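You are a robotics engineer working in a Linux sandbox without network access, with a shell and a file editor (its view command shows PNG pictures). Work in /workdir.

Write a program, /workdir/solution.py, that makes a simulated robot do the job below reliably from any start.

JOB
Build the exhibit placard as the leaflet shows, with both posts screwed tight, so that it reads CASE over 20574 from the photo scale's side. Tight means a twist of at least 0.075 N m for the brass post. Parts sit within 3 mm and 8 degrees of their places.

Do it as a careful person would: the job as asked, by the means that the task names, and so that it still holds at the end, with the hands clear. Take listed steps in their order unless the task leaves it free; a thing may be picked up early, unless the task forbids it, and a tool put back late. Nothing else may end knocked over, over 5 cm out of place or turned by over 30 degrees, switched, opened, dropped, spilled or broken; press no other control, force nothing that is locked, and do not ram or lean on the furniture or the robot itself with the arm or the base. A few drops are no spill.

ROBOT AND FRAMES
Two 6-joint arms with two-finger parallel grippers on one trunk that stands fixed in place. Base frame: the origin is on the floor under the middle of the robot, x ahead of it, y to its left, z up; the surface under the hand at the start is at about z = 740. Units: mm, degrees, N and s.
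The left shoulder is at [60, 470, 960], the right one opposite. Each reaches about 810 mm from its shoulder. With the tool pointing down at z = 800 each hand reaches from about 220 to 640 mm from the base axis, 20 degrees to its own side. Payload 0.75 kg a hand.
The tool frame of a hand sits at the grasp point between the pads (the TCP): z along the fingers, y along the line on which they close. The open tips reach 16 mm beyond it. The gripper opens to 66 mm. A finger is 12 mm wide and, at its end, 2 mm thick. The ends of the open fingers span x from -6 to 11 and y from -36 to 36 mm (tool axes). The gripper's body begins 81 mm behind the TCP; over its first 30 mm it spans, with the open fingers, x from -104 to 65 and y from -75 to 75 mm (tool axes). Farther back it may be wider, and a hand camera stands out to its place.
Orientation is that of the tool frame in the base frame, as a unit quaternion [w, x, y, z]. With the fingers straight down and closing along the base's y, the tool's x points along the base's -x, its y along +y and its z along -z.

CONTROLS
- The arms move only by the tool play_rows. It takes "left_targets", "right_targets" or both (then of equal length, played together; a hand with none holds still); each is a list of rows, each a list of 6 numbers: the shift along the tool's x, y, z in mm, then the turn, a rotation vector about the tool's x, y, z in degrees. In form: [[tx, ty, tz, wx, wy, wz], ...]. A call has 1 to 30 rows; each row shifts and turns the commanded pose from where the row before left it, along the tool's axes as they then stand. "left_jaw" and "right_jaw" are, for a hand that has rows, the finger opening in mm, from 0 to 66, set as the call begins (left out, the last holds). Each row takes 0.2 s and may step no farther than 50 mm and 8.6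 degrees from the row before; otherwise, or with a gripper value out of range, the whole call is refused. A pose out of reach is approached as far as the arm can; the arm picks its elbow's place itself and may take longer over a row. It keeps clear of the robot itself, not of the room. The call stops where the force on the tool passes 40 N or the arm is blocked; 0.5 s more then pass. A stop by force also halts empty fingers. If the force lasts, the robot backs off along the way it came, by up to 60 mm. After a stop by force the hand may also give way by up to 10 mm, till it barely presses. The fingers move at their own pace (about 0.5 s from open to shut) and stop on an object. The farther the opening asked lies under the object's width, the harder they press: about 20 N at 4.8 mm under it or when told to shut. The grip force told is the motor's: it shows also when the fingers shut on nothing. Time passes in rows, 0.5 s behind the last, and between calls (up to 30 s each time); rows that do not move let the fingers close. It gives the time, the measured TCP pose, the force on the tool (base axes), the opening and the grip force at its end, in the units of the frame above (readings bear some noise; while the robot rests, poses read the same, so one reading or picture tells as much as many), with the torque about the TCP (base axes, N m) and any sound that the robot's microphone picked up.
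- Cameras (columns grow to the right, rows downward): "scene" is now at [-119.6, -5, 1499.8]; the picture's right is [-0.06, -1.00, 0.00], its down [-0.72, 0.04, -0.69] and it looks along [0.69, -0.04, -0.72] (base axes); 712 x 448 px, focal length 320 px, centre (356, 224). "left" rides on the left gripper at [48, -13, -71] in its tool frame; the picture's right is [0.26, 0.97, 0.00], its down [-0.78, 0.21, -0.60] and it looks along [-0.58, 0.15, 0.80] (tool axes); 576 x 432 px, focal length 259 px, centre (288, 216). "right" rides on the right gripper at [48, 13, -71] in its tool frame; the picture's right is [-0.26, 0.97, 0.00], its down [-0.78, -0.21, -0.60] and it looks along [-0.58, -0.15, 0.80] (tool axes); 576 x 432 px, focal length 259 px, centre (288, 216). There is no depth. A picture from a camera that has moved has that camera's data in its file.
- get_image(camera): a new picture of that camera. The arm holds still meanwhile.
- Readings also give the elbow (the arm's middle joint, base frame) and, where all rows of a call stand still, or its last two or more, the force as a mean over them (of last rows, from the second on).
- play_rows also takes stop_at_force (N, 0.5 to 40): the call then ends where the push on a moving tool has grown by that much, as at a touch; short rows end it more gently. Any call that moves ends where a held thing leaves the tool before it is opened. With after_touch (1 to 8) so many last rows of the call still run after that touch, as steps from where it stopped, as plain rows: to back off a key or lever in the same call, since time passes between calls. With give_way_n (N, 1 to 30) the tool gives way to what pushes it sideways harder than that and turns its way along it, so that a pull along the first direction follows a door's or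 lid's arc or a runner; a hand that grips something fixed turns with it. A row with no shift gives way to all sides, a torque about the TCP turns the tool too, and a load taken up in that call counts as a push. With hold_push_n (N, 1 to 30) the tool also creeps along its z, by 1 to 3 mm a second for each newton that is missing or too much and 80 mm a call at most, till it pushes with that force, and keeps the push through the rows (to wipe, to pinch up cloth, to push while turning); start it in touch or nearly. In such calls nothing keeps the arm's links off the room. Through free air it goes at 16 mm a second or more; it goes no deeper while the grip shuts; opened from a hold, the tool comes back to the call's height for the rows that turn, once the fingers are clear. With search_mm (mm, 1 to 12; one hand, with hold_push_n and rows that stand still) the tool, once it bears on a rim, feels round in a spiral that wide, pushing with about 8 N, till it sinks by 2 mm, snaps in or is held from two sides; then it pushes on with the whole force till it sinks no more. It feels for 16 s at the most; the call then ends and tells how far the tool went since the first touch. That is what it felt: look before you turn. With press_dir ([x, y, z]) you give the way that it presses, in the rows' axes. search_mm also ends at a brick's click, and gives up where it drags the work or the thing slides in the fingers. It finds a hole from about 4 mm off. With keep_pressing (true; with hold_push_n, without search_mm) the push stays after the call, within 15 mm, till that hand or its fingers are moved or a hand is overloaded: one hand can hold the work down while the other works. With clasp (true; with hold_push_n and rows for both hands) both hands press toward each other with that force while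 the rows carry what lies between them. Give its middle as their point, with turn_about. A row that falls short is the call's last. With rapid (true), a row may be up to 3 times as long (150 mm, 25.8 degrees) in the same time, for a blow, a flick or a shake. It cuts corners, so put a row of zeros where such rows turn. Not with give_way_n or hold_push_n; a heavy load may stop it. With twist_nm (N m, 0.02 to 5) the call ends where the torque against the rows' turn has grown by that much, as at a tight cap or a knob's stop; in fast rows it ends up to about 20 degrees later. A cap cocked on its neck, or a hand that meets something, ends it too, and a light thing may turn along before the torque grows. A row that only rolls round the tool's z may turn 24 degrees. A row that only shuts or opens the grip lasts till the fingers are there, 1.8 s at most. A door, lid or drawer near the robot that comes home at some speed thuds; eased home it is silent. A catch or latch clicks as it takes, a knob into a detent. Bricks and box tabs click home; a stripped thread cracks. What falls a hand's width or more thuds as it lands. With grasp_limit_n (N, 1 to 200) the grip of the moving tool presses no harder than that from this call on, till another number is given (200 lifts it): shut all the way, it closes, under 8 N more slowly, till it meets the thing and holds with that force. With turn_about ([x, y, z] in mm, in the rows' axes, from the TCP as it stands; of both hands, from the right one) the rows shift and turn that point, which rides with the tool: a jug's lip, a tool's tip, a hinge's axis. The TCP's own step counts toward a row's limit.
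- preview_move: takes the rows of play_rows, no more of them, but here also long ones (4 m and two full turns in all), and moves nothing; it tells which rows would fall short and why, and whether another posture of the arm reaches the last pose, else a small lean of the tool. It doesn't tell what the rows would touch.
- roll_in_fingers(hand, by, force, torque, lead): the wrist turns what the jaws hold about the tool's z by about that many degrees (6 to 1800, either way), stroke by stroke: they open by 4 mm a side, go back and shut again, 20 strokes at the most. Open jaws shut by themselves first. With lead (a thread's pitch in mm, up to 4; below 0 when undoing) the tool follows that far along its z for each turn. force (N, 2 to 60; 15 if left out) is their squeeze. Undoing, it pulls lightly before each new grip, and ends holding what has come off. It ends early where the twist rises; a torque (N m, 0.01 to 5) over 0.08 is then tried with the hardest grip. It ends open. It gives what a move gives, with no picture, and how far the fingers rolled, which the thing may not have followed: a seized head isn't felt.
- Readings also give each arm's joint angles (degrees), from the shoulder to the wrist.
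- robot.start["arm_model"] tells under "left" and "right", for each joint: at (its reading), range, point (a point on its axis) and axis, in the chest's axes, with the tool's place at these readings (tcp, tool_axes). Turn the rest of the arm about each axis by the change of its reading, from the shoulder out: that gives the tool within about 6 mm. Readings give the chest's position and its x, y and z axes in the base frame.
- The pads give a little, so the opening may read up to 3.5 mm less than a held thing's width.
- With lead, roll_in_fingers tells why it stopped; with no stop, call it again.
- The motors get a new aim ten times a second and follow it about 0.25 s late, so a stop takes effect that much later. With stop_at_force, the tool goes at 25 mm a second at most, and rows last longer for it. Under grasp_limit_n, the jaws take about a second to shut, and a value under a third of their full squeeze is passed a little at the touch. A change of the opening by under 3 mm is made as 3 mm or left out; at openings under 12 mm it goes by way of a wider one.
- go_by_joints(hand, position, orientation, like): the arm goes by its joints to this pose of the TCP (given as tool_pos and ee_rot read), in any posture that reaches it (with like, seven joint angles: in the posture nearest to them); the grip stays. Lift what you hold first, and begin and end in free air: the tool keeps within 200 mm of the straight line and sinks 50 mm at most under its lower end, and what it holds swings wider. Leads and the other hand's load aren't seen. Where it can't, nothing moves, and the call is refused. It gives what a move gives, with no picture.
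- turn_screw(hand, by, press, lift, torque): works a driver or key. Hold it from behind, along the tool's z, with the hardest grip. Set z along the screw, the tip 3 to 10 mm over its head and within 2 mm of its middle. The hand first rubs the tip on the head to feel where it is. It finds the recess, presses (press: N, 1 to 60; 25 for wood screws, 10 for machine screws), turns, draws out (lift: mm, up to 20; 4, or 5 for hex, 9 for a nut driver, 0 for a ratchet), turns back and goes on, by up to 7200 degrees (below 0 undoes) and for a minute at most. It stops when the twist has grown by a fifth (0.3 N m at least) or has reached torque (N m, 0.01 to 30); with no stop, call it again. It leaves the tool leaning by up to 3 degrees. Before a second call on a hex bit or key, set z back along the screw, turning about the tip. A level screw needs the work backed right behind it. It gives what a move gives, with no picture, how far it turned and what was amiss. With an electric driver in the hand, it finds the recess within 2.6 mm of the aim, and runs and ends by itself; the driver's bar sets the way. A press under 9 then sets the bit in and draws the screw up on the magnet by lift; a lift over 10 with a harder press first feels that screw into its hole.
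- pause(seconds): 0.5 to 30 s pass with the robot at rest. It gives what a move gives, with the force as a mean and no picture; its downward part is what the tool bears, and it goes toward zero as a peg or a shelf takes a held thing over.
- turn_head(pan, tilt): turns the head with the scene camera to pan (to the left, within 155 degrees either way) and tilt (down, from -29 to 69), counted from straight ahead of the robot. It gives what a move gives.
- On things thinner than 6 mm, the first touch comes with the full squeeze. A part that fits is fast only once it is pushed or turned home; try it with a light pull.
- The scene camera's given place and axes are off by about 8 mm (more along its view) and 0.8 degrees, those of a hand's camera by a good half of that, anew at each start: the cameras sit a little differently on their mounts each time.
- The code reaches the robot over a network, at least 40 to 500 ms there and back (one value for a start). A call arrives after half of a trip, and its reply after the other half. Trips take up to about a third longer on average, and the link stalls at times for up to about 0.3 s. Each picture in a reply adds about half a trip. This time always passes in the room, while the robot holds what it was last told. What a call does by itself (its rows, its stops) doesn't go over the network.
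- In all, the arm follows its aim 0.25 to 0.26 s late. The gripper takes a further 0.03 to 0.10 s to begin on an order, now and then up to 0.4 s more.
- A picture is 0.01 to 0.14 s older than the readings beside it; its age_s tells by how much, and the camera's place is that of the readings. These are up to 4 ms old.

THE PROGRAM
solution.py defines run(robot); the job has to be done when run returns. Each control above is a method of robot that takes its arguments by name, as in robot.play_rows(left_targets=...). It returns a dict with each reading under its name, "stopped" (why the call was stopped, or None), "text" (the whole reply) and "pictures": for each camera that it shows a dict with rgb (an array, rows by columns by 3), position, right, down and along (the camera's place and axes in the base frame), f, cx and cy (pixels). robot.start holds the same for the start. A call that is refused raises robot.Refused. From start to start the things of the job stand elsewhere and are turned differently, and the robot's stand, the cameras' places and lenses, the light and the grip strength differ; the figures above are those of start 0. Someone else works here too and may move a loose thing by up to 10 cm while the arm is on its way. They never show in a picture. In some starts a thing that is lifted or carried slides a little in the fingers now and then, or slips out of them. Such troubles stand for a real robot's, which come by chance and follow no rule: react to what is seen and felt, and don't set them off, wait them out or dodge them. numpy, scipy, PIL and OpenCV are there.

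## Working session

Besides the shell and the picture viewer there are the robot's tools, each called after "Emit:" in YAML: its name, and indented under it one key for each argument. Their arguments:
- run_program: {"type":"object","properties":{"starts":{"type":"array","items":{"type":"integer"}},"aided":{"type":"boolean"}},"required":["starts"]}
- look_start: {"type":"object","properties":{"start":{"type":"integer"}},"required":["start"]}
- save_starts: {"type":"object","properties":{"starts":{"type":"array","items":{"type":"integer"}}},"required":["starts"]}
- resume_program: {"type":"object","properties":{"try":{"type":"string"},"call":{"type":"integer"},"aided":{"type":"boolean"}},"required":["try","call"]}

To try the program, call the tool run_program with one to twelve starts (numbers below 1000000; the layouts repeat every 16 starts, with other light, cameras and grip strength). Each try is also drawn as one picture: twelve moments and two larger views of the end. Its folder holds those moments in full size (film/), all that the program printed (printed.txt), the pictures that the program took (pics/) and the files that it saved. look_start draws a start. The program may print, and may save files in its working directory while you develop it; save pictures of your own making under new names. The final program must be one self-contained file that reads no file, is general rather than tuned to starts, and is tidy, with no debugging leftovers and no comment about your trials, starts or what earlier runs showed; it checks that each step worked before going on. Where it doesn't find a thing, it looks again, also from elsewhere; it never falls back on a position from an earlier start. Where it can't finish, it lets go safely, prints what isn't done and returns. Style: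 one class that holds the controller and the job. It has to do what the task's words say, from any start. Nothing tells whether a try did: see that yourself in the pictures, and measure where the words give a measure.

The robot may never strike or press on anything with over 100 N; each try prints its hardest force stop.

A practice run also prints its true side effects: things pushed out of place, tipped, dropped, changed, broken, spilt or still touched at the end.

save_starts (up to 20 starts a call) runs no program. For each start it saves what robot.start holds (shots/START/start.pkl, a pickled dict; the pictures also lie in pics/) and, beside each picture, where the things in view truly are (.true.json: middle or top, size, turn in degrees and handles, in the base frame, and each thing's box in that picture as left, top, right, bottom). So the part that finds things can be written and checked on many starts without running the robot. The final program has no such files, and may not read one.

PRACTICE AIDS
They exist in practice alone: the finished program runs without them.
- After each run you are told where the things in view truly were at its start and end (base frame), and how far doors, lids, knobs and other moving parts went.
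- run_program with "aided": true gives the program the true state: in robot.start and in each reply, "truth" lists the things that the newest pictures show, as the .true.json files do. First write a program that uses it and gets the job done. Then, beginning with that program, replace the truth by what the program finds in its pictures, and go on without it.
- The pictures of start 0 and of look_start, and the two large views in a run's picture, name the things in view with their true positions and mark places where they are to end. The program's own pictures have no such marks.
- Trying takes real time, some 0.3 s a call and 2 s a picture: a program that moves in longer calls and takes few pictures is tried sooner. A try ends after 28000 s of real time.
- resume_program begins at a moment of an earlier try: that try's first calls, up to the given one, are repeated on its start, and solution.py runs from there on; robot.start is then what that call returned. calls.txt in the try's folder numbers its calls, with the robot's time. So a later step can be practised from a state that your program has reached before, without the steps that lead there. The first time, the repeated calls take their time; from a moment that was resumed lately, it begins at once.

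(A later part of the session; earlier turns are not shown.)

View /workdir/runs/025_start74/film.png

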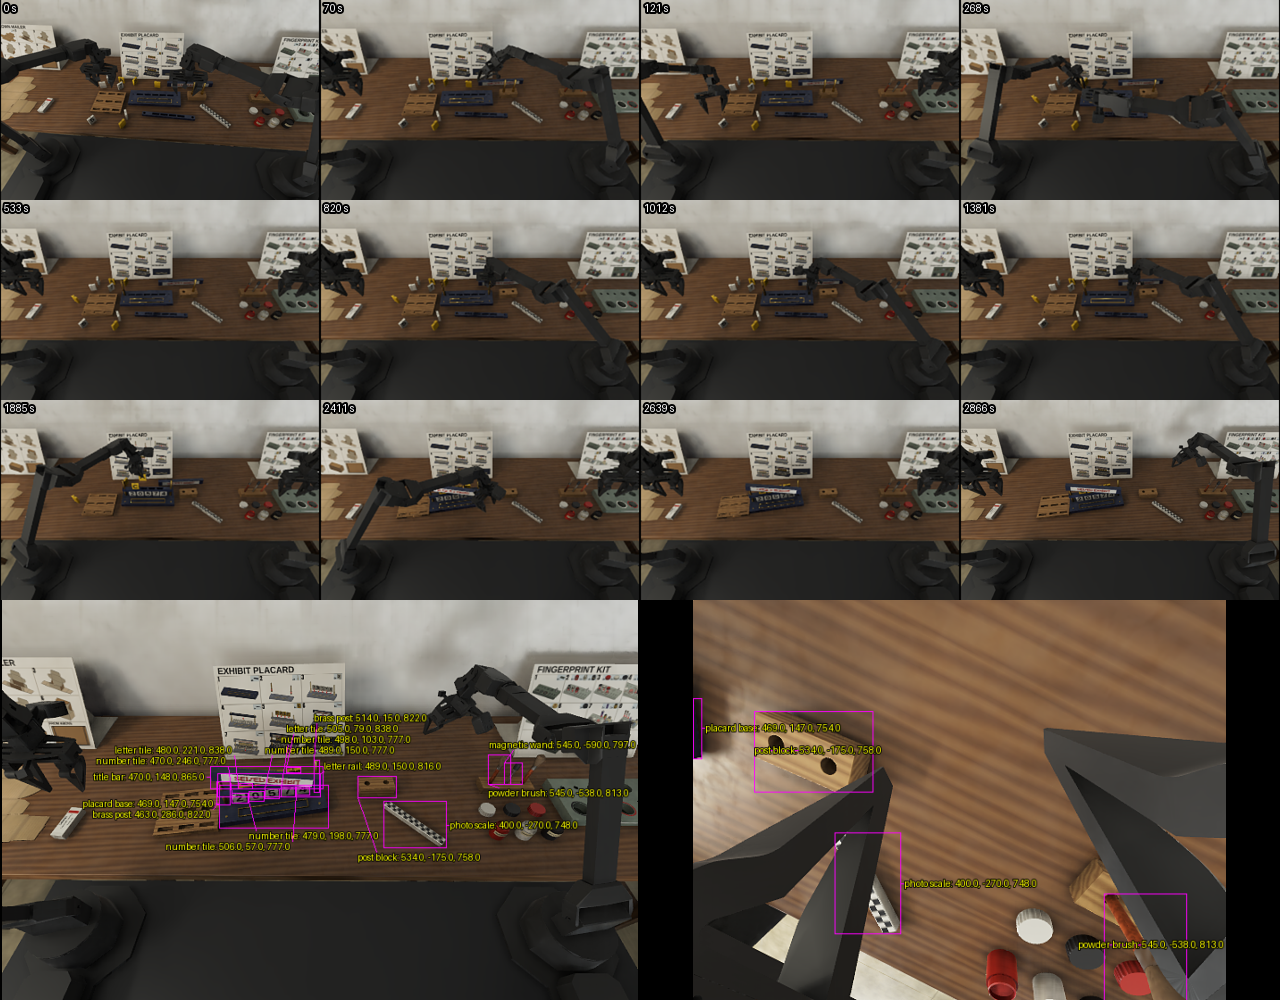

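```bash
cd /workdir && awk '$1>=1185 && $1<=1237' runs/025_start74/notes.txt | cut -c1-230; cat dev/calls.py dev/cmdq.py
```

```text
1185    track r base 0 True  0.97 n214 s0 [-0.1  0.1  0.2 -0.  -0.   0. ]
1185    track r title 2 True  0.79 n167 s1 [ 0.5  0.5 -0.4 -0.  -0.2  0.1] 0.85 n177 s2 [ 6.1 -0.3  0.4  0.   0.3  0.6]
1186    track l base 0 True  0.97 n114 s0 [ 0.1  0.4 -0.2  0.1  0.   0.1]
1186    track l title 2 True  0.92 n109 s0 [-0.  -0.   0.1  0.  -0.1 -0. ]
1186    truth [515.0, 71.0, 906.0] yaw -89.0 tilt 0 [888.0, 924.0] est [518.79  75.3  904.5 ] -89 1
1186 PECK title 21.9 aim [-1.78  0.07] hover [-1.81  1.   27.02] seen [-0.91  2.21 20.38  0.51 -0.63  0.22] F [-1.6  2.8  8. ]
1188    track r base 0 True  0.95 n209 s0 [ 0.  -0.1  0.2 -0.  -0.  -0. ]
1188    track r title 2 True  0.96 n193 s1 [ 0.5  0.1  0.  -0.1 -0.1  0.1]
1189    track l base 0 True  0.94 n114 s1 [ 0.6  0.3 -0.1  0.1 -0.1  0.1]
1189    track l title 2 True STRAYED 0.77 n92 s1 [ 0.1  0.  -0.  -0.  -0.2  0.1] 0.92 n114 s1 [ 3.9  0.1 -0.2 -0.1  0.   0.2]
1195    track r base 0 True  0.95 n208 s0 [ 0.1 -0.1  0.1  0.  -0.1 -0. ]
1195    track r title 2 True  0.83 n173 s3 [ 1.8 -0.7  0.8  0.1  0.3  0.3] 0.84 n175 s2 [ 1.9 -0.6  0.6  0.   0.5  0.5]
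1196    track l base 0 True  0.99 n116 s1 [ 0.  -0.5  0.2 -0.1  0.   0.1]
1196    track l title 2 True  0.92 n114 s1 [ 0.2  0.1 -0.3 -0.1  0.   0.1]
1196    truth [514.0, 75.0, 904.0] yaw -90.0 tilt 0 [885.0, 922.0] est [516.83  73.77 902.3 ] -90 1
1196 PECK title 18.5 aim [-1.72 -1.99] hover [-1.64 -2.4  24.96] seen [ 0.45  0.28 18.18  0.65 -0.12  0.07] F [10.7 -5.4  1.9]
1198    track r base 0 True  0.95 n209 s0 [ 0.1 -0.   0.   0.  -0.1 -0. ]
1198    track r title 2 True  0.98 n191 s4 [-0.3  0.1  0.9  0.1  0.2  0.3]
1199    track l base 0 True  0.98 n120 s1 [-0.1 -0.2 -0.1 -0.   0.1  0.2]
1199    track l title 2 True  0.91 n113 s1 [ 0.   0.  -0.2 -0.  -0.1  0. ]
1208    track r base 0 True  0.93 n204 s0 [-0.  -0.   0.1  0.  -0.  -0. ]
1208    track r title 2 True  0.84 n175 s23 [-0.7  0.2 -0.6  0.2  1.7 -0.7] 0.91 n188 s2 [-0.3 -0.7  0.7  0.3  3.1  0.4]
1209    track l base 0 True  0.92 n110 s2 [-0.7  0.5 -0.6  0.1  0.1 -0.2]
1209    track l title 2 True STRAYED 0.80 n101 s14 [ 0.5  0.2 -0.4 -0.1  0.7 -0.1] 0.94 n119 s1 [-0.1  0.2 -0.5 -0.1  1.5  0.1]
1209    truth [512.0, 77.0, 900.0] yaw -89.0 tilt 3 [874.0, 925.0] est [515.45  75.25 897.68] -89 3
1209 PECK title 20.0 aim [-2.41 -3.47] hover [-2.5  -3.07 26.54] seen [-1.91 -1.11 13.58  0.65  2.69  0.14] F [-0.3  0.4  0.8]
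1211    track r base 0 True  0.97 n213 s0 [ 0.  -0.   0.2 -0.  -0.  -0. ]
1211    track r title 2 True STRAYED 0.65 n137 s61 [-1.7  1.   0.1  0.5  2.6 -1. ] 0.93 n196 s14 [-2.  -0.3  2.   1.3  5.6  1.3]
1212    track l base 0 True  0.98 n120 s3 [-1.  -0.6 -0.5 -0.1  0.3 -0. ]
1212    track l title 2 True  0.93 n116 s2 [ 0.3 -0.  -0.6  0.   0.2 -0.1]
1220    track r base 0 True  0.97 n213 s0 [ 0.1  0.1  0.1  0.  -0.  -0. ]
1220    track r title 2 True  0.80 n157 s20 [ 1.2 -1.1  0.8 -0.6 -1.5  0.6] 0.85 n167 s4 [ 1.5 -0.7  0.  -0.8 -3.  -0.5]
1221    track l base 0 True  0.94 n111 s8 [ 1.8 -0.9  1.  -0.1 -0.3  0.3]
1221    track l title 2 True STRAYED 0.61 n76 s8 [-0.1 -0.3  0.6  0.2 -0.  -0.2] 0.90 n115 s8 [ 9.6 -0.7  1.4  0.1 -1.  -0.7]
1221    truth [512.0, 77.0, 899.0] yaw -91.0 tilt 4 [872.0, 925.0] est [514.82  66.75 899.35] -90 2
1221 PECK title 21.1 aim [-1.91 -2.02] hover [-1.5  -3.14 23.71] seen [ 8.19 -2.03 15.24 -0.05 -2.47 -0.07] F [-2.8  2.1  0.2]
1223    track r base 0 True  0.95 n210 s0 [-0.  -0.   0.2  0.  -0.   0. ]
1223    track r title 2 True STRAYED 0.20 n39 s4 [-2.4  0.7  0.9  0.  -0.3  0.1] 0.95 n162 s4 [ 3.3 -0.9  1.  -0.8 -8.3 -0.4]
1224    track l base 0 True  0.95 n117 s1 [ 0.5  0.3  0.1  0.1 -0.1  0.2]
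1224    track l title 2 True STRAYED 0.79 n99 s7 [-0.4 -0.1  0.4  0.2 -0.1 -0.7] 0.92 n119 s6 [ 1.   0.4 -1.3 -0.2 -0.7 -1. ]
1228 PRINT Setback: the title is caught on something.
1228 >> recover t=2258
1229    <play_rows> stopped in row 8 (left hand): the arm was blocked; the commanded pose is now the measured one
1230    track l title 2 False  0.13 n18 s0 [-0.4  0.   0.  -0.   0.   0. ] 0.15 n22 s0 [ 1.8 -0.  -0.5 -0.   0.2 -0.2]
1230 >> survey t=2260
1232    <play_rows> stopped in row 7 (left hand): the force on the tool passed its limit at 40 N (the readings are from after the stop); the commanded pose is now the measured one
1232 PRINT Setback: the left arm was stopped on its way.
1232 >> recover t=2264
1233    <play_rows> stopped in row 5 (left hand): the force on the tool passed its limit at 40 N (the readings are from after the stop); the commanded pose is now the measured one
1234    track l title 2 False  0.09 n12 s0 [-0.1  0.   0.1 -0.   0.1 -0. ] 0.34 n52 s7 [-35.5  -0.4 -12.3  -0.6  74.   -2.2]
1234 >> survey t=2266
1236    <play_rows> stopped in row 7 (left hand): the force on the tool passed its limit at 40 N (the readings are from after the stop); the commanded pose is now the measured one
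1236 PRINT Setback: the left arm was stopped on its way.
1236 >> recover t=2270
1237    <play_rows> stopped in row 8 (left hand): the held thing left the tool; the commanded pose is now the measured one
1237 PRINT Setback: the title has slipped out.
1237 >> recover t=2272
1237 >> survey t=2272
# python3 dev/calls.py RUN a b hand
import sys,pickle,numpy as np
np.set_printoptions(precision=1,suppress=True,linewidth=200)
st,log=pickle.load(open(f'/workdir/runs/{sys.argv[1]}/log.pkl','rb'))
for n in range(int(sys.argv[2]),min(int(sys.argv[3]),len(log))+1):
    name,a,r=log[n-1]
    if name!='play_rows': print(n,name,a if name!='go_by_joints' else '',r.get('refused','')); continue
    h='left' if 'left_targets' in a else 'right'; R=np.array(a[h+'_targets'])
    print(n,h[0],len(R),R.sum(0),a.get(h+'_jaw',''),'pos',np.array(r[h+'_tool_pos']),'q',np.delete(r[h+'_joint angles'],2),'F',np.array(r[h+'_force']),'gap',r[h+'_finger_gap'],r['stopped'] or '')
# python3 dev/cmdq.py RUN a b hand : commanded against measured joints
import sys,pickle; sys.path.insert(0,'/workdir/dev')
from sol import *
def series(run,h):
    st,log=pickle.load(open(f'/workdir/runs/{run}/log.pkl','rb')); sh=shift(*np.round(st['chest position'])+[60,470*SIDE[h],0]); C=None; f=-SIDE[h]; out=[]
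    for n,(name,a,r) in enumerate(log,1):
        if 'refused' in r or name=='get_image': continue
        P=lambda p,o:pose(Rotation.from_quat([*o[1:],o[0]]).as_matrix(),p)
        if name=='go_by_joints' and a['hand']==h: C=P(a['position'],a['orientation'])
        elif name=='play_rows' and h+'_targets' in a and C is not None:
            for row in a[h+'_targets']: C=C@twist(row)
            if r['stopped'] or 'out of reach' in r['text']: C=P(r[h+'_tool_pos'],r[h+'_ee_rot']); out.append((n,None,None,None)); continue
            out.append((n,inverse(inv(sh)@C),np.delete(r[h+'_joint angles'],2)*[f,1,1,f,1,f],r[h+'_joint angles'][2]))
    return out
if __name__=='__main__':
  for n,c,q,j3 in series(sys.argv[1],sys.argv[4]):
    if int(sys.argv[2])<=n<=int(sys.argv[3]): print(n,'stop' if c is None else '%s %s %s sag %s'%(np.round(c,1),np.round(q-c,2),j3,np.round(joint_give(q)[0][1:3],2)))
```

```bash
cd /workdir && awk '$1>=1090 && $1<=1186' runs/025_start74/notes.txt | cut -c1-210 | grep -v "track . base"; grep -h "PECK title" runs/025_start*/notes.txt | wc -l; for s in 64 65 66 67 69 70 71 72 74 75; do echo $s $(grep -c "PECK title" runs/025_start$s/notes.txt) $(grep -c "PECK rail" runs/025_start$s/notes.txt) $(grep -c "PECK post" runs/025_start$s/notes.txt) $(grep -c "PECK scale" runs/025_start$s/notes.txt); done
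```

```text
1090 PLAN title 2 left w 22 pad [ 0.  0. 25.] lean -21 off 0 take 0.2 give 0.4 
1090 >> pick ('title', 2) t=2070
1093    track l title 2 True  0.99 n146 s0 [ 0.2 -0.8  0.7 -0.  -0.1  0.1]
1095    track l title 2 True  0.98 n142 s1 [ 0.5 -0.2 -0.   0.   0.1  0.2]
1099    track l title 2 True  0.87 n104 s2 [ 0.2 -0.1 -0.8 -0.1 -0.8 -0.2] 0.89 n105 s1 [-1.6  0.1 -1.  -0.1 -1.  -0.4]
1102    track l title 2 True  0.92 n116 s3 [ 0.  -0.1  0.   0.   0.5  0.2]
1104    track l title 2 True STRAYED 0.73 n91 s1 [-0.  -0.2  0.2  0.1  0.  -0. ] 0.84 n97 s5 [-10.   -0.3   0.6   0.2  -0.6  -0.4]
1106    track l title 2 True  0.88 n103 s0 [-1.1 -0.1  0.1  0.  -0.  -0. ] 0.88 n101 s0 [-2.2 -0.1  0.1  0.  -0.1 -0.1]
1113    track l title 2 True  0.87 n101 s3 [-0.1 -0.  -0.   0.  -0.6  0.1] 0.87 n100 s0 [-1.4 -0.  -0.1  0.1 -0.7  0. ]
1113    truth [514.0, 66.0, 906.0] yaw -89.0 tilt 0 [888.0, 924.0] est [516.8   73.71 905.5 ] -90 1
1113 PECK title 23.3 aim [0. 0.] hover [ 0.4  -0.81 25.48] seen [ 0.63  0.11 21.38  0.22 -0.8  -0.06] F [ 0.5 -0.3  7.1]
1115    track l title 2 True  0.87 n99 s1 [-0.2 -0.   0.   0.  -0.2  0.1] 0.88 n100 s0 [-1.4 -0.   0.1  0.1 -0.3  0. ]
1123    track l title 2 True  0.83 n96 s1 [-0.1 -0.  -0.1  0.  -0.3  0.1] 0.84 n97 s0 [-1.3 -0.  -0.1  0.  -0.4  0. ]
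1123    truth [514.0, 66.0, 906.0] yaw -89.0 tilt 0 [888.0, 924.0] est [517.04  74.82 905.69] -89 1
1123 PECK title 23.7 aim [-0.31 -0.05] hover [ 0.26  0.25 27.37] seen [-0.46  0.41 21.58  0.39 -0.88  0.33] F [ 3.  -2.7  8.7]
1125    track l title 2 True  0.81 n94 s2 [-0.1 -0.  -0.1  0.  -0.4  0.1] 0.85 n98 s0 [-1.4 -0.  -0.1  0.  -0.5  0.1]
1133    track l title 2 True  0.84 n97 s1 [-0.  -0.  -0.   0.  -0.3  0.1] 0.84 n98 s0 [-0.7 -0.   0.   0.  -0.3  0.1]
1133    truth [515.0, 65.0, 906.0] yaw -89.0 tilt 0 [888.0, 924.0] est [517.32  74.18 905.88] -89 1
1133 PECK title 23.9 aim [-0.08 -0.26] hover [ 0.19 -0.8  25.63] seen [ 0.18  0.72 21.77  0.47 -0.91  0.27] F [-5.6  5.1  3.8]
1135    track l title 2 True  0.82 n94 s1 [ 0.1 -0.  -0.  -0.  -0.2  0.1] 0.82 n94 s0 [ 0.2 -0.  -0.  -0.  -0.2  0.1]
1141    track l title 2 True  0.83 n96 s3 [ 0.3 -0.  -0.1  0.  -0.5  0.1] 0.85 n98 s0 [ 1.3 -0.  -0.1  0.  -0.5  0.2]
1141    truth [514.0, 64.0, 906.0] yaw -89.0 tilt 1 [888.0, 924.0] est [516.86  72.99 905.77] -90 1
1141 PECK title 23.5 aim [-0.37 -1.02] hover [-0.35 -0.94 24.66] seen [ 1.33  0.29 21.65  0.55 -0.78 -0.04] F [ 4.1 -3.6  0.2]
1146    track r title 2 True  0.96 n197 s12 [ 3.7  2.6 -2.5  0.5  0.2 -0.2]
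1147    track l title 2 True  0.86 n102 s1 [ 0.2 -0.  -0.  -0.   0.1  0.1] 0.86 n102 s0 [ 1.3  0.  -0.  -0.   0.2  0.2]
1149    track r title 2 True  0.93 n189 s1 [ 0.7  0.3 -0.6  0.   0.1  0. ]
1150    track l title 2 True  0.87 n103 s0 [ 0.   0.   0.1 -0.  -0.   0.1] 0.90 n105 s0 [ 0.9  0.   0.  -0.   0.1  0.1]
1159    track r title 2 True  0.77 n161 s2 [ 1.   0.3 -0.4  0.  -0.4  0.2] 0.85 n177 s4 [ 7.6 -0.6  0.7  0.2  0.   0.6]
1160    track l title 2 True  0.88 n104 s1 [ 0.1  0.  -0.  -0.  -0.2  0. ] 0.90 n106 s0 [ 0.2  0.  -0.1 -0.  -0.3  0. ]
1160    truth [511.0, 69.0, 906.0] yaw -89.0 tilt 0 [888.0, 924.0] est [514.73  74.76 904.63] -89 1
1160 PECK title 22.0 aim [-0.82 -2.14] hover [ 0.59  0.05 28.15] seen [-0.42 -1.92 20.5   0.3  -0.61  0.15] F [-4.9  4.1  7.7]
1162    track r title 2 True  0.91 n189 s1 [ 0.5  0.2 -0.6 -0.1 -0.1  0.1]
1163    track l title 2 True  0.81 n96 s1 [-0.1  0.   0.  -0.  -0.2  0.1] 0.84 n99 s0 [-0.8  0.   0.  -0.  -0.2  0.1]
1172    track r title 2 True  0.78 n164 s1 [ 0.2  0.7 -0.1  0.   0.2  0. ] 0.84 n174 s3 [ 6.  -0.1  0.7  0.1  0.8  0.6]
1173    track l title 2 True  0.90 n105 s0 [ 0.   0.   0.  -0.   0.1  0. ] 0.90 n107 s0 [ 0.2  0.  -0.  -0.   0.1  0. ]
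1173    truth [514.0, 68.0, 906.0] yaw -89.0 tilt 0 [888.0, 924.0] est [517.71  72.99 904.52] -90 1
1173 PECK title 22.0 aim [-1.2  -0.27] hover [-1.83 -0.57 27.23] seen [ 1.4   1.17 20.39  0.68 -0.66  0.07] F [ 3.6 -2.7 10.6]
1175    track r title 2 True  0.97 n200 s1 [ 0.7  0.1 -0.4  0.  -0.   0.1]
1176    track l title 2 True  0.85 n100 s1 [-0.   0.  -0.  -0.  -0.1  0.1] 0.93 n111 s0 [ 1.6  0.1 -0.1 -0.  -0.   0.1]
1185    track r title 2 True  0.79 n167 s1 [ 0.5  0.5 -0.4 -0.  -0.2  0.1] 0.85 n177 s2 [ 6.1 -0.3  0.4  0.   0.3  0.6]
1186    track l title 2 True  0.92 n109 s0 [-0.  -0.   0.1  0.  -0.1 -0. ]
1186    truth [515.0, 71.0, 906.0] yaw -89.0 tilt 0 [888.0, 924.0] est [518.79  75.3  904.5 ] -89 1
1186 PECK title 21.9 aim [-1.78  0.07] hover [-1.81  1.   27.02] seen [-0.91  2.21 20.38  0.51 -0.63  0.22] F [-1.6  2.8  8. ]
25
64 1 1 3 1
65 5 1 2 1
66 2 2 2 1
67 1 1 2 3
69 1 1 3 2
70 1 1 2 1
71 2 1 2 1
72 1 1 3 2
74 10 1 2 0
75 1 1 2 1
```

```bash
cd /workdir && cat dev/show.py; python3 dev/show.py 025_start74 1099-1106 2 1 && cp v/a.png v/b.png && python3 dev/show.py 025_start74 1149-1160 2 1
```

```text
# python3 dev/show.py RUN n1,n2,.. | a-b  [cols] [scale]: pictures with their fits
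import sys,pickle,numpy as np,cv2
run=sys.argv[1]; st,log=pickle.load(open(f'/workdir/runs/{run}/log.pkl','rb')); fits=pickle.load(open(f'/workdir/runs/{run}/fits.pkl','rb'))
if '-' in sys.argv[2]: a,b=map(int,sys.argv[2].split('-')); ns=[n for n in range(a,min(b,len(log))+1) if log[n-1][0]=='get_image']
else: ns=list(map(int,sys.argv[2].split(',')))
cols=int(sys.argv[3]) if len(sys.argv)>3 else 3; k=float(sys.argv[4]) if len(sys.argv)>4 else 1; ims=[]
for n in ns:
    name,a,r=log[n-1]; im=cv2.resize(r['pictures'][a['camera']]['rgb'][:,:,::-1],None,fx=k,fy=k,interpolation=cv2.INTER_CUBIC)
    for f in fits:
        if f['n']==n and len(sys.argv)<6:
            for u,i in zip(((f['uv']+.5)*k-.5)[::1 if k>=1 else 2],f['agrees'][::1 if k>=1 else 2]): cv2.circle(im,tuple(np.round(u*8).astype(int).tolist()),4,(0,255,0) if i else (255,0,255),-1,cv2.LINE_AA,3)
    if a['camera']!='scene': im=np.ascontiguousarray(im[::-1,::-1])
    cv2.putText(im,f"{n} {a['camera']}",(4,14),0,.5,(0,255,255)); ims.append(im)
h=max(i.shape[0] for i in ims); w=max(i.shape[1] for i in ims); W=np.zeros((h*((len(ims)+cols-1)//cols),w*min(cols,len(ims)),3),np.uint8)
for i,im in enumerate(ims): W[i//cols*h:,i%cols*w:][:im.shape[0],:im.shape[1]]=im
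cv2.imwrite('/workdir/v/a.png',W); print(ns)
[1099, 1102, 1104, 1106]
[1149, 1150, 1159, 1160]
```

View /workdir/v/b.png

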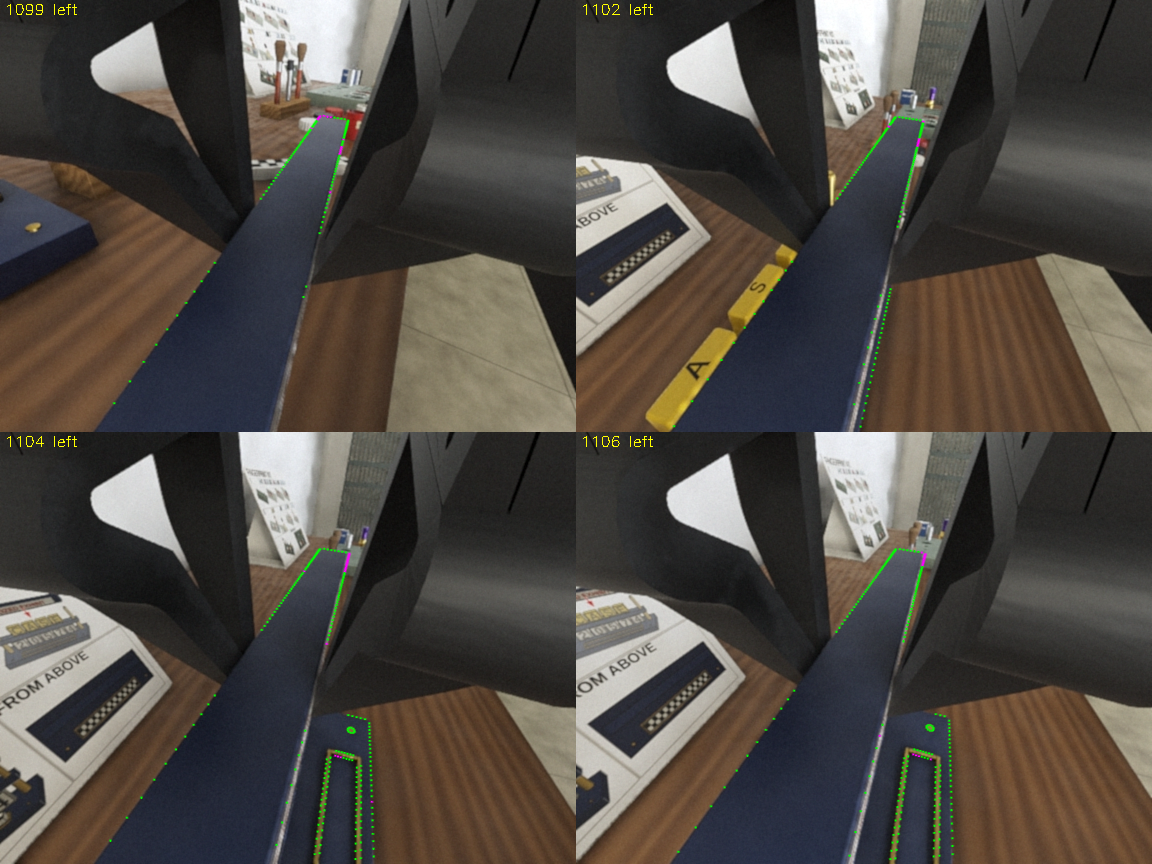

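View /workdir/v/a.png

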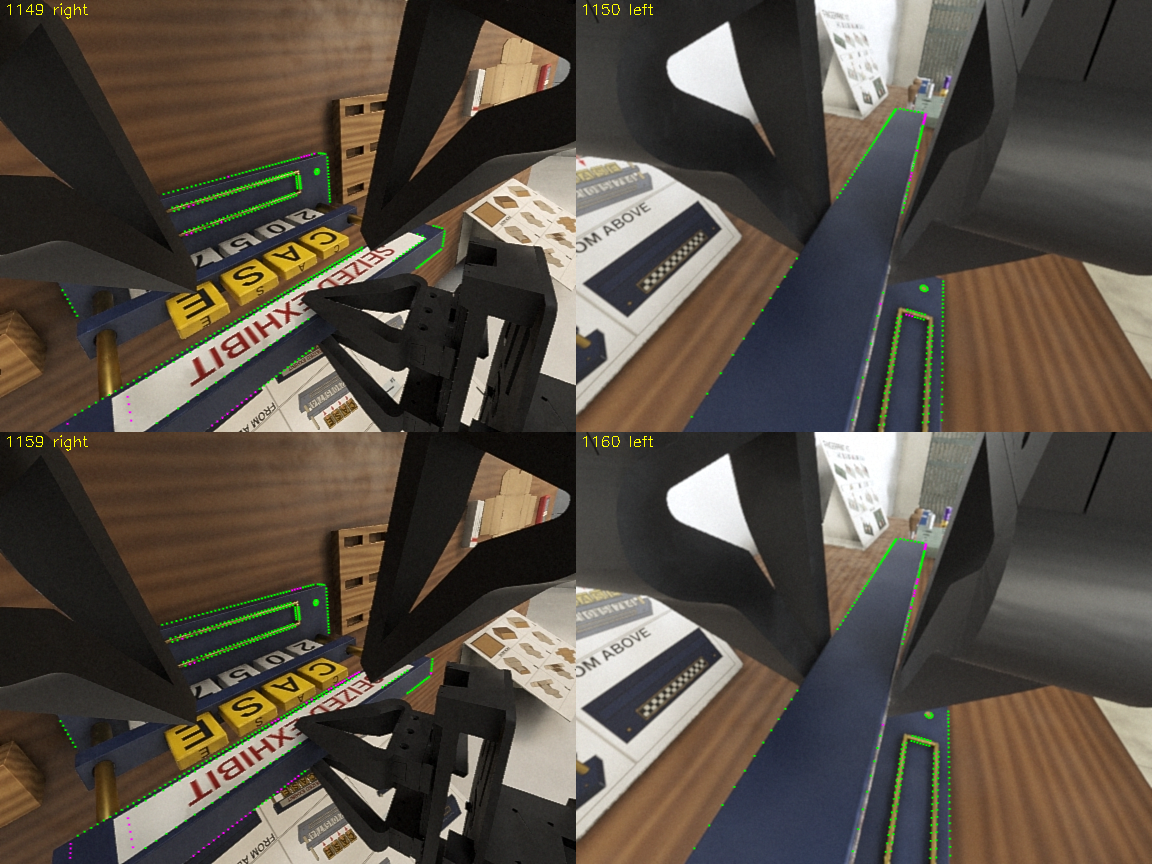

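```bash
cd /workdir && cat src/c_pictures.py
```

```text
# ---------------------------------------------------------------- pictures

def pixels(view, points):
    """Where points given in the camera's frame lie in its picture."""
    return points[..., :2] / np.maximum(points[..., 2:], 1e-3) * view.f + view.centre


def sample(image, uv):
    flat = uv.reshape(len(uv), -1, 2).astype(np.float32)
    values = cv2.remap(image, flat[..., 0], flat[..., 1], cv2.INTER_LINEAR, borderMode=cv2.BORDER_REPLICATE)
    return values.reshape(uv.shape[:-1] + image.shape[2:])


def look_up(image, uv):
    """The nearest pixels' values; places beyond the picture read as its border."""
    rows, columns = image.shape[:2]
    return image[np.clip(uv[..., 1] + .5, 0, rows - 1).astype(int), np.clip(uv[..., 0] + .5, 0, columns - 1).astype(int)]


def project(view, T, edges):
    """Edges of a part posed at T from the camera: points, pixels, outward normals, and which show."""
    sight = unit(inv(T)[..., None, :3, 3] - edges[:, :3])
    first = ((sight * edges[:, 6:9]).sum(-1) > .03) | ~edges[:, 6:9].any(1)
    second = (sight * edges[:, 9:12]).sum(-1) > .03
    out = unit(np.cross(edges[:, 3:6], sight)) * np.where(first, 1., -1.)[..., None]
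    points = apply(T, edges[:, :3] + edges[:, 13:] * out)
    normals = unit((out @ np.swapaxes(T[..., :3, :3], -1, -2))[..., :2])
    uv = pixels(view, points)
    return points, uv, normals, (first != second) & (points[..., 2] > 15) & look_up(view.free, uv)


def edge_slopes(view, T, points, normals):
    """How far each edge point moves along its normal for a small twist of the part."""
    push = np.c_[normals, -(normals * points[:, :2]).sum(1) / points[:, 2]] * view.f / points[:, 2:]
    return np.c_[push @ T[:3, :3], RAD * np.cross(points - T[:3, 3], push) @ T[:3, :3]]


def find_edges(view, uv, normals, tints, reach):
    """The offset of the best edge along each normal, and how far it can be trusted."""
    steps = np.arange(-reach - 2.5, reach + 2.6, .5)
    along = np.c_[-normals[:, 1], normals[:, 0]]
    places = (uv[:, None, None] + steps[:, None, None] * normals[:, None, None]
              + np.array([-1., 0, 1])[:, None] * along[:, None, None])
    colours = sample(view.image, places).mean(2)
    level = np.einsum("nsc,nmc->nsm", np.log(colours + 10), TINTS[tints])
    drops = (level[:, 2:-6] - level[:, 6:-2]).max(2)
    drop = drops[:, 1:-1]
    peak = (drop >= drops[:, :-2]) & (drop > drops[:, 2:])
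    merit = peak * np.minimum(drop, .25 + .15 * drop) * np.exp(-.5 * (steps[5:-5] / reach) ** 2)
    each, best = np.arange(len(uv)), merit.argmax(1)
    around = colours[each[:, None], best[:, None] + np.arange(11)]
    profile = np.einsum("nsc,nc->ns", around, around[:, 2] - around[:, 8])
    slope = profile[:, :-4] - profile[:, 4:]
    top = slope[:, 1:-1].argmax(1) + 1
    a, b, c = (slope[each, top + k] for k in (-1, 0, 1))
    offset = steps[best + top + 2] + np.clip(.25 * (a - c) / np.minimum(a - 2 * b + c, -1e-6), -.5, .5)
    strength = merit[each, best]
    return offset, (strength > .05) * np.minimum(strength / .2, 1)


def edge_maps(view, tint, spread):
    """For eight directions, how near each pixel is to an edge of that tint that faces that way."""
    if (tint, spread) not in view.maps:
        level = np.log(cv2.GaussianBlur(view.image, (0, 0), view.blur) + 10) @ TINTS[tint].T
        gx, gy = (-cv2.Sobel(level, cv2.CV_32F, *order) / 8 for order in ((1, 0), (0, 1)))
        size = np.hypot(gx, gy) + 1e-6
        strength = np.clip((size - .015) / .05, 0, 1) * view.free[..., None]
        disc = cv2.getStructuringElement(cv2.MORPH_ELLIPSE, (spread | 1, spread | 1))
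        layers = []
        for angle in np.arange(8) * np.pi / 4:
            facing = np.clip(((gx * np.cos(angle) + gy * np.sin(angle)) / size - .75) / .15, 0, 1)
            layer = (255 * strength * facing).astype(np.uint8)
            layer = cv2.dilate(np.maximum(layer[..., 0], layer[..., 1]), disc)
            layers.append(cv2.GaussianBlur(layer, (0, 0), spread / 2.5))
        view.maps[tint, spread] = np.array(layers)
    return view.maps[tint, spread]


def edge_support(view, T, edges, spread):
    """For each pose, the share of the part's edges that the picture bears out."""
    _, uv, normals, shown = project(view, T, edges)
    rows, columns = view.free.shape
    u, v = np.clip(uv[..., 0] + .5, 0, columns - 1).astype(int), np.clip(uv[..., 1] + .5, 0, rows - 1).astype(int)
    way = np.round(np.arctan2(normals[..., 1], normals[..., 0]) * 4 / np.pi).astype(int) % 8
    support = np.zeros(u.shape)
    for tint in np.unique(edges[:, 12]).astype(int):
        k = edges[:, 12] == tint
        support[:, k] = edge_maps(view, tint, spread)[way[:, k], v[:, k], u[:, k]] / 255
    count = shown.sum(1)
    return (support * shown).sum(1) / (.7 * count + .3 * count.max() + 1)


def some_edges(edges, rng, count=140):
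    """A sample of edge points in which a part's short sides count as well as its long ones."""
    way = abs(edges[:, 3:6]).argmax(1)
    return edges[np.argsort(rng.exponential(size=len(edges)) * np.bincount(way)[way])[:count]]


def search(view, T, edges, cover, rng, count=1500):
    """The likeliest twists of a part from T, best first, within the given covariance."""
    edges = some_edges(edges, rng)
    root = np.linalg.cholesky(cover + 1e-6 * np.eye(6))
    guesses, scatter = rng.normal(size=(count, 6)) * 1.25, .45
    for spread in (9, 6, 6, 3, 3):
        merit = edge_support(view, T @ twist(guesses @ root.T), edges, spread) - .006 * norm(guesses) ** 2
        best = guesses[np.argsort(-merit)[:20]]
        guesses = np.vstack([best, np.repeat(best, 20, 0) + rng.normal(size=(400, 6)) * scatter
                             * rng.uniform(.2, 1, (400, 1))])
        scatter *= .6
    return best @ root.T


def fit_edges(view, T, edges, cover, start, reaches):
    """Draws a part's edges onto the picture's, starting at a twist from the expected pose T."""
    prior, change = np.linalg.inv(cover + 1e-6 * np.eye(6)), np.array(start, float)
    for reach in reaches:
        now = T @ twist(change)
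        points, uv, normals, shown = project(view, now, edges)
        if shown.sum() < 10:
            return None
        offset, trust = find_edges(view, uv[shown], normals[shown], edges[shown, 12].astype(int), reach)
        slopes = edge_slopes(view, now, points[shown], normals[shown])
        slopes[:, :3] = slopes[:, :3] @ twist(change)[:3, :3].T
        wanted = offset + slopes @ change
        for share in (.7, .45, .3, .25):
            miss = wanted - slopes @ change
            weights = trust / (1 + (miss / (share * max(reach, 3))) ** 2) ** 2 / (.4 + shown.sum() / 250)
            weight = slopes.T @ (slopes * weights[:, None])
            pull = slopes.T @ (weights * wanted)
            change = np.linalg.solve(weight + prior, pull)
    agrees = (trust > 0) & (abs(wanted - slopes @ change) < 1.2)
    return Record(change=change, weight=weight, pull=pull, share=agrees.mean(), count=agrees.sum(),
                  surprise=change @ prior @ change, uv=uv[shown], agrees=agrees)


def fit_score(view, T, edges, cover):
    """How many more of a part's edge points a picture bears out than not, near the pose T."""
    fit = fit_edges(view, T, edges, cover, np.zeros(6), (4, 3, 2))
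    return 2 * fit.count - len(fit.agrees) if fit else 0


def coloured(view, colour, table):
    """Which pixels have at least the given tints, counted from the table's colour."""
    smooth = cv2.GaussianBlur(view.image, (0, 0), view.blur)
    return (np.log((smooth + 10) / (table + 10)) @ MIXES.T > colour).all(-1)


def shadow(view, solid):
    """The pixels that boxes, given in the camera's frame, cover."""
    covered = np.zeros(view.free.shape, np.uint8)
    for frame, half in zip(*solid):
        corners = apply(frame, np.stack(grid(*[(-1, 1)] * 3), -1) * (half + 2))
        if corners[:, 2].max() > 20:
            corners[:, 2] = np.maximum(corners[:, 2], 20)
            cv2.fillConvexPoly(covered, cv2.convexHull(pixels(view, corners).round().astype(np.int32)), 1)
    return covered > 0


def glyph_image(glyph):
    """A glyph as dark strokes, 24 pixels high."""
    canvas = np.zeros((200, 200), np.uint8)
    cv2.putText(canvas, glyph, (40, 150), cv2.FONT_HERSHEY_SIMPLEX, 4, 255, 14)
    x, y, width, height = cv2.boundingRect(canvas)
    width_wanted = 16 if glyph.isdigit() else 24 if glyph in "CA" else 20
    ink = cv2.resize(canvas[y:y + height, x:x + width], (width_wanted, 24), interpolation=cv2.INTER_AREA)
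    return -cv2.GaussianBlur(np.pad(ink, [[1], [13 - width_wanted // 2]]).astype(np.float32), (0, 0), .8)


def finger_mask(view, mount, gap):
    """Which pixels of a hand camera's picture look past its own fingers."""
    free = np.ones(view.free.shape, np.uint8)
    for side in (-1, 1):
        corners = np.vstack([FINGER_CORNERS, FINGER_KNUCKLE])
        uv = pixels(view, apply(inv(mount), (corners + Y * gap / 2) * [1, side, 1]))
        far = [uv[1] + (uv[3] - uv[1]) * 4, uv[0] + (uv[2] - uv[0]) * 8]
        for hull in (uv[:4], uv[3:]):
            cv2.fillConvexPoly(free, cv2.convexHull(np.vstack([hull, far]).clip(-9000, 9000).astype(np.int32)), 0)
    return cv2.erode(free, np.ones((7, 7), np.uint8)) > 0
```

```bash
cd /workdir && for d in runs/02[0-5]_start*; do n=$(grep -c "PECK title" $d/notes.txt 2>/dev/null); if [ "${n:-0}" -gt 0 ]; then echo -n "$(basename $d):$n "; fi; done; echo; for d in runs/02[0-5]_start*; do n=$(grep -c "PECK title" $d/notes.txt 2>/dev/null); if [ "${n:-0}" -gt 1 -a $d != runs/025_start74 ]; then echo $d; grep -B1 "PECK title" $d/notes.txt | grep -v "^--" | paste - - | sed 's/ est .*PECK title/ |/; s/aim.*seen/seen/; s/  */ /g' | cut -c1-150; fi; done
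```

```text
021_start0:1 021_start1:1 021_start5:1 022_start19:5 022_start23:1 022_start24:1 022_start25:1 022_start27:1 023_start32:1 023_start33:1 023_start34:1 023_start35:1 023_start36:1 023_start37:1 023_start38:5 023_start42:5 023_start45:1 023_start46:1 023_start47:2 024_start48:1 024_start50:2 024_start51:4 024_start52:1 024_start57:1 024_start62:3 025_start64:1 025_start65:5 025_start66:2 025_start67:1 025_start69:1 025_start70:1 025_start71:2 025_start72:1 025_start74:10 025_start75:1 
runs/022_start19
869 truth [458.0, -26.0, 903.0] yaw 91.0 tilt 1 [885.0, 922.0] | 20.0 seen [ 0.63 1.17 19.47 0.01 0.22 0. ] F [ 0.2 -3.4 7.4]
879 truth [458.0, -25.0, 904.0] yaw 91.0 tilt 1 [886.0, 922.0] | 21.2 seen [ 0.36 1.21 20.64 0.08 0.23 0. ] F [-0.2 -0.8 6.5]
888 truth [456.0, -23.0, 906.0] yaw 91.0 tilt 1 [888.0, 924.0] | 23.1 seen [-1.83 -0.54 22.57 0.13 0.23 -0.13] F [2.5 2.4 8.2]
898 truth [457.0, -25.0, 904.0] yaw 91.0 tilt 1 [886.0, 923.0] | 21.2 seen [ 0.96 0.86 20.66 0.33 0.24 -0.21] F [-0.9 -3. 8.7]
922 truth [458.0, -27.0, 884.0] yaw 91.0 tilt 1 [866.0, 902.0] | -0.2 seen [-0.2 0.93 -0.18 0.6 0. -0.3 ] F [ 0.2 -1.4 6.3]
runs/023_start38
771 truth [463.0, -63.0, 906.0] yaw 96.0 tilt 1 [888.0, 924.0] | 21.4 seen [-0.71 -0.04 21.17 0.19 0.1 0.02] F [ 1.3 0.1 11.4]
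782 truth [462.0, -63.0, 906.0] yaw 96.0 tilt 2 [888.0, 925.0] | 21.1 seen [ 2.3 0.03 21.04 0.21 -0.03 0.19] F [ 1.6 -0.5 13. ]
791 truth [462.0, -59.0, 906.0] yaw 96.0 tilt 2 [888.0, 925.0] | 21.2 seen [-0.28 0.05 21.19 0.32 -0.01 0.37] F [1.5 1.1 9.5]
799 truth [462.0, -59.0, 906.0] yaw 96.0 tilt 2 [888.0, 924.0] | 21.4 seen [ 0.16 0.45 21.36 0.4 0.03 -0.03] F [2.9 1.4 8.7]
821 truth [462.0, -55.0, 884.0] yaw 96.0 tilt 1 [866.0, 902.0] | 0.1 seen [ 0.18 1.09 0.05 0.39 -0.03 -0.05] F [ 1.9 0. 12.4]
runs/023_start42
1056 truth [512.0, 77.0, 906.0] yaw -90.0 tilt 1 [888.0, 924.0] | 22.7 seen [ 2.19 2.6 21.43 0.59 -0.52 0.06] F [ 4.1 -3.2 5.7]
1067 truth [511.0, 81.0, 903.0] yaw -90.0 tilt 1 [885.0, 922.0] | 20.0 seen [-1.49 1.17 19.03 0.56 -0.41 -0.14] F [1.7 2.1 8.1]
1078 truth [509.0, 77.0, 906.0] yaw -90.0 tilt 0 [888.0, 924.0] | 22.9 seen [ 2.15 -0.71 21.62 0.26 -0.55 0.26] F [-2.4 2.4 7.6]
1087 truth [511.0, 82.0, 900.0] yaw -90.0 tilt 2 [878.0, 922.0] | 17.8 seen [-2.14 1.19 15.21 0.46 -1.09 0.2 ] F [0.4 1.7 4.4]
1111 truth [510.0, 81.0, 884.0] yaw -91.0 tilt 1 [866.0, 902.0] | -0.4 seen [ 0.21 0.01 -0.92 0.48 -0.22 -0.07] F [ 4. -1.1 5.1]
runs/023_start47
912 truth [480.0, -104.0, 905.0] yaw 85.0 tilt 1 [886.0, 923.0] | 21.9 seen [-0.86 1.66 21.79 0.29 0.03 -0.05] F [-3.2 -3.3 7.4]
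928 truth [479.0, -105.0, 884.0] yaw 85.0 tilt 1 [866.0, 902.0] | 1.7 seen [-0.35 0.76 1.39 0.33 -0.11 -0.09] F [-1.6 -3. 9.1]
runs/024_start50
878 truth [466.0, 66.0, 904.0] yaw -92.0 tilt 0 [885.0, 923.0] | seen [-0.64 1.38 20.63 0.04 0.31 -0.19] F [ -9.6 -13.7 7.9]
894 truth [465.0, 66.0, 884.0] yaw -91.0 tilt 0 [866.0, 902.0] | seen [ 0.38 1.08 1.43 0.29 -0.06 0.08] F [6.9 5.9 1.3]
runs/024_start51
1253 truth [460.0, -29.0, 904.0] yaw -89.0 tilt 0 [886.0, 922.0] | seen [ 0.34 1.29 19.72 0.26 -0.16 -0.11] F [-5. 5.3 5.1]
1263 truth [459.0, -29.0, 904.0] yaw -89.0 tilt 0 [886.0, 922.0] | seen [ 0.53 0.8 19.75 0.15 -0.19 -0.11] F [ 1.4 0.6 10. ]
1274 truth [458.0, -28.0, 896.0] yaw -90.0 tilt 3 [870.0, 921.0] | seen [-0.34 0.14 12.35 0.25 2.81 -0.26] F [-6.3 5.8 -2.1]
1291 truth [459.0, -27.0, 884.0] yaw -89.0 tilt 1 [866.0, 902.0] | seen [ 0.68 0.99 0.45 0.57 -0.04 0.05] F [-0.8 0.7 4.4]
runs/024_start62
943 truth [450.0, -67.0, 906.0] yaw -91.0 tilt 0 [888.0, 924.0] | seen [-0.44 1.03 24.36 0.29 -0.14 0.05] F [ 2. 2.2 10.5]
952 truth [449.0, -67.0, 906.0] yaw -91.0 tilt 0 [888.0, 924.0] | seen [-0.16 -0.57 24.59 -0.1 -0.16 -0.09] F [ 0.3 1.2 11.3]
967 truth [450.0, -70.0, 884.0] yaw -91.0 tilt 0 [866.0, 902.0] | seen [ 1.81 0.37 2.61 -0.06 -0.09 -0.17] F [ 0.8 -2.4 12.7]
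runs/025_start65
765 truth [493.0, 49.0, 905.0] yaw 92.0 tilt 1 [886.0, 923.0] | 22.6 seen [-0.74 1.14 22.23 0.1 0.18 0.09] F [1.5 1.8 8.4]
774 truth [491.0, 47.0, 906.0] yaw 92.0 tilt 0 [888.0, 924.0] | 23.9 seen [ 1.23 -0.74 23.89 0.38 -0.01 0.02] F [ 4.1 -1.8 9.3]
783 truth [493.0, 48.0, 906.0] yaw 92.0 tilt 1 [888.0, 924.0] | 25.3 seen [ 0.75 0.85 24.09 0.22 0.52 0.39] F [-2.8 1.7 5.5]
791 truth [493.0, 52.0, 896.0] yaw 92.0 tilt 4 [869.0, 922.0] | 17.8 seen [-2.49 0.84 14.32 -0.28 -1.47 0.48] F [-2.3 3.5 6.7]
812 truth [492.0, 52.0, 884.0] yaw 92.0 tilt 1 [866.0, 902.0] | 0.8 seen [ 0.73 0.14 0.26 0.23 0.21 -0.12] F [ 3.5 -1.2 9.6]
runs/025_start66
752 truth [465.0, 66.0, 891.0] yaw -91.0 tilt 0 [872.0, 910.0] | 8.5 seen [0.41 1.98 7.92 0.11 0.26 0.21] F [-0.8 -3.6 3.4]
768 truth [465.0, 66.0, 884.0] yaw -91.0 tilt 0 [866.0, 902.0] | 1.3 seen [ 0.47 1.08 1.22 0.05 -0.03 0.14] F [3.9 0.5 7.6]
runs/025_start71
743 truth [469.0, -8.0, 904.0] yaw -94.0 tilt 0 [885.0, 923.0] | 21.9 seen [-0.31 2.01 20.22 0.28 0.71 -0.1 ] F [-3.9 -6.7 7.5]
759 truth [468.0, -8.0, 884.0] yaw -94.0 tilt 0 [866.0, 902.0] | 1.8 seen [0.41 1.07 0.96 0.6 0.37 0.07] F [-1.1 -3.2 7.7]
```

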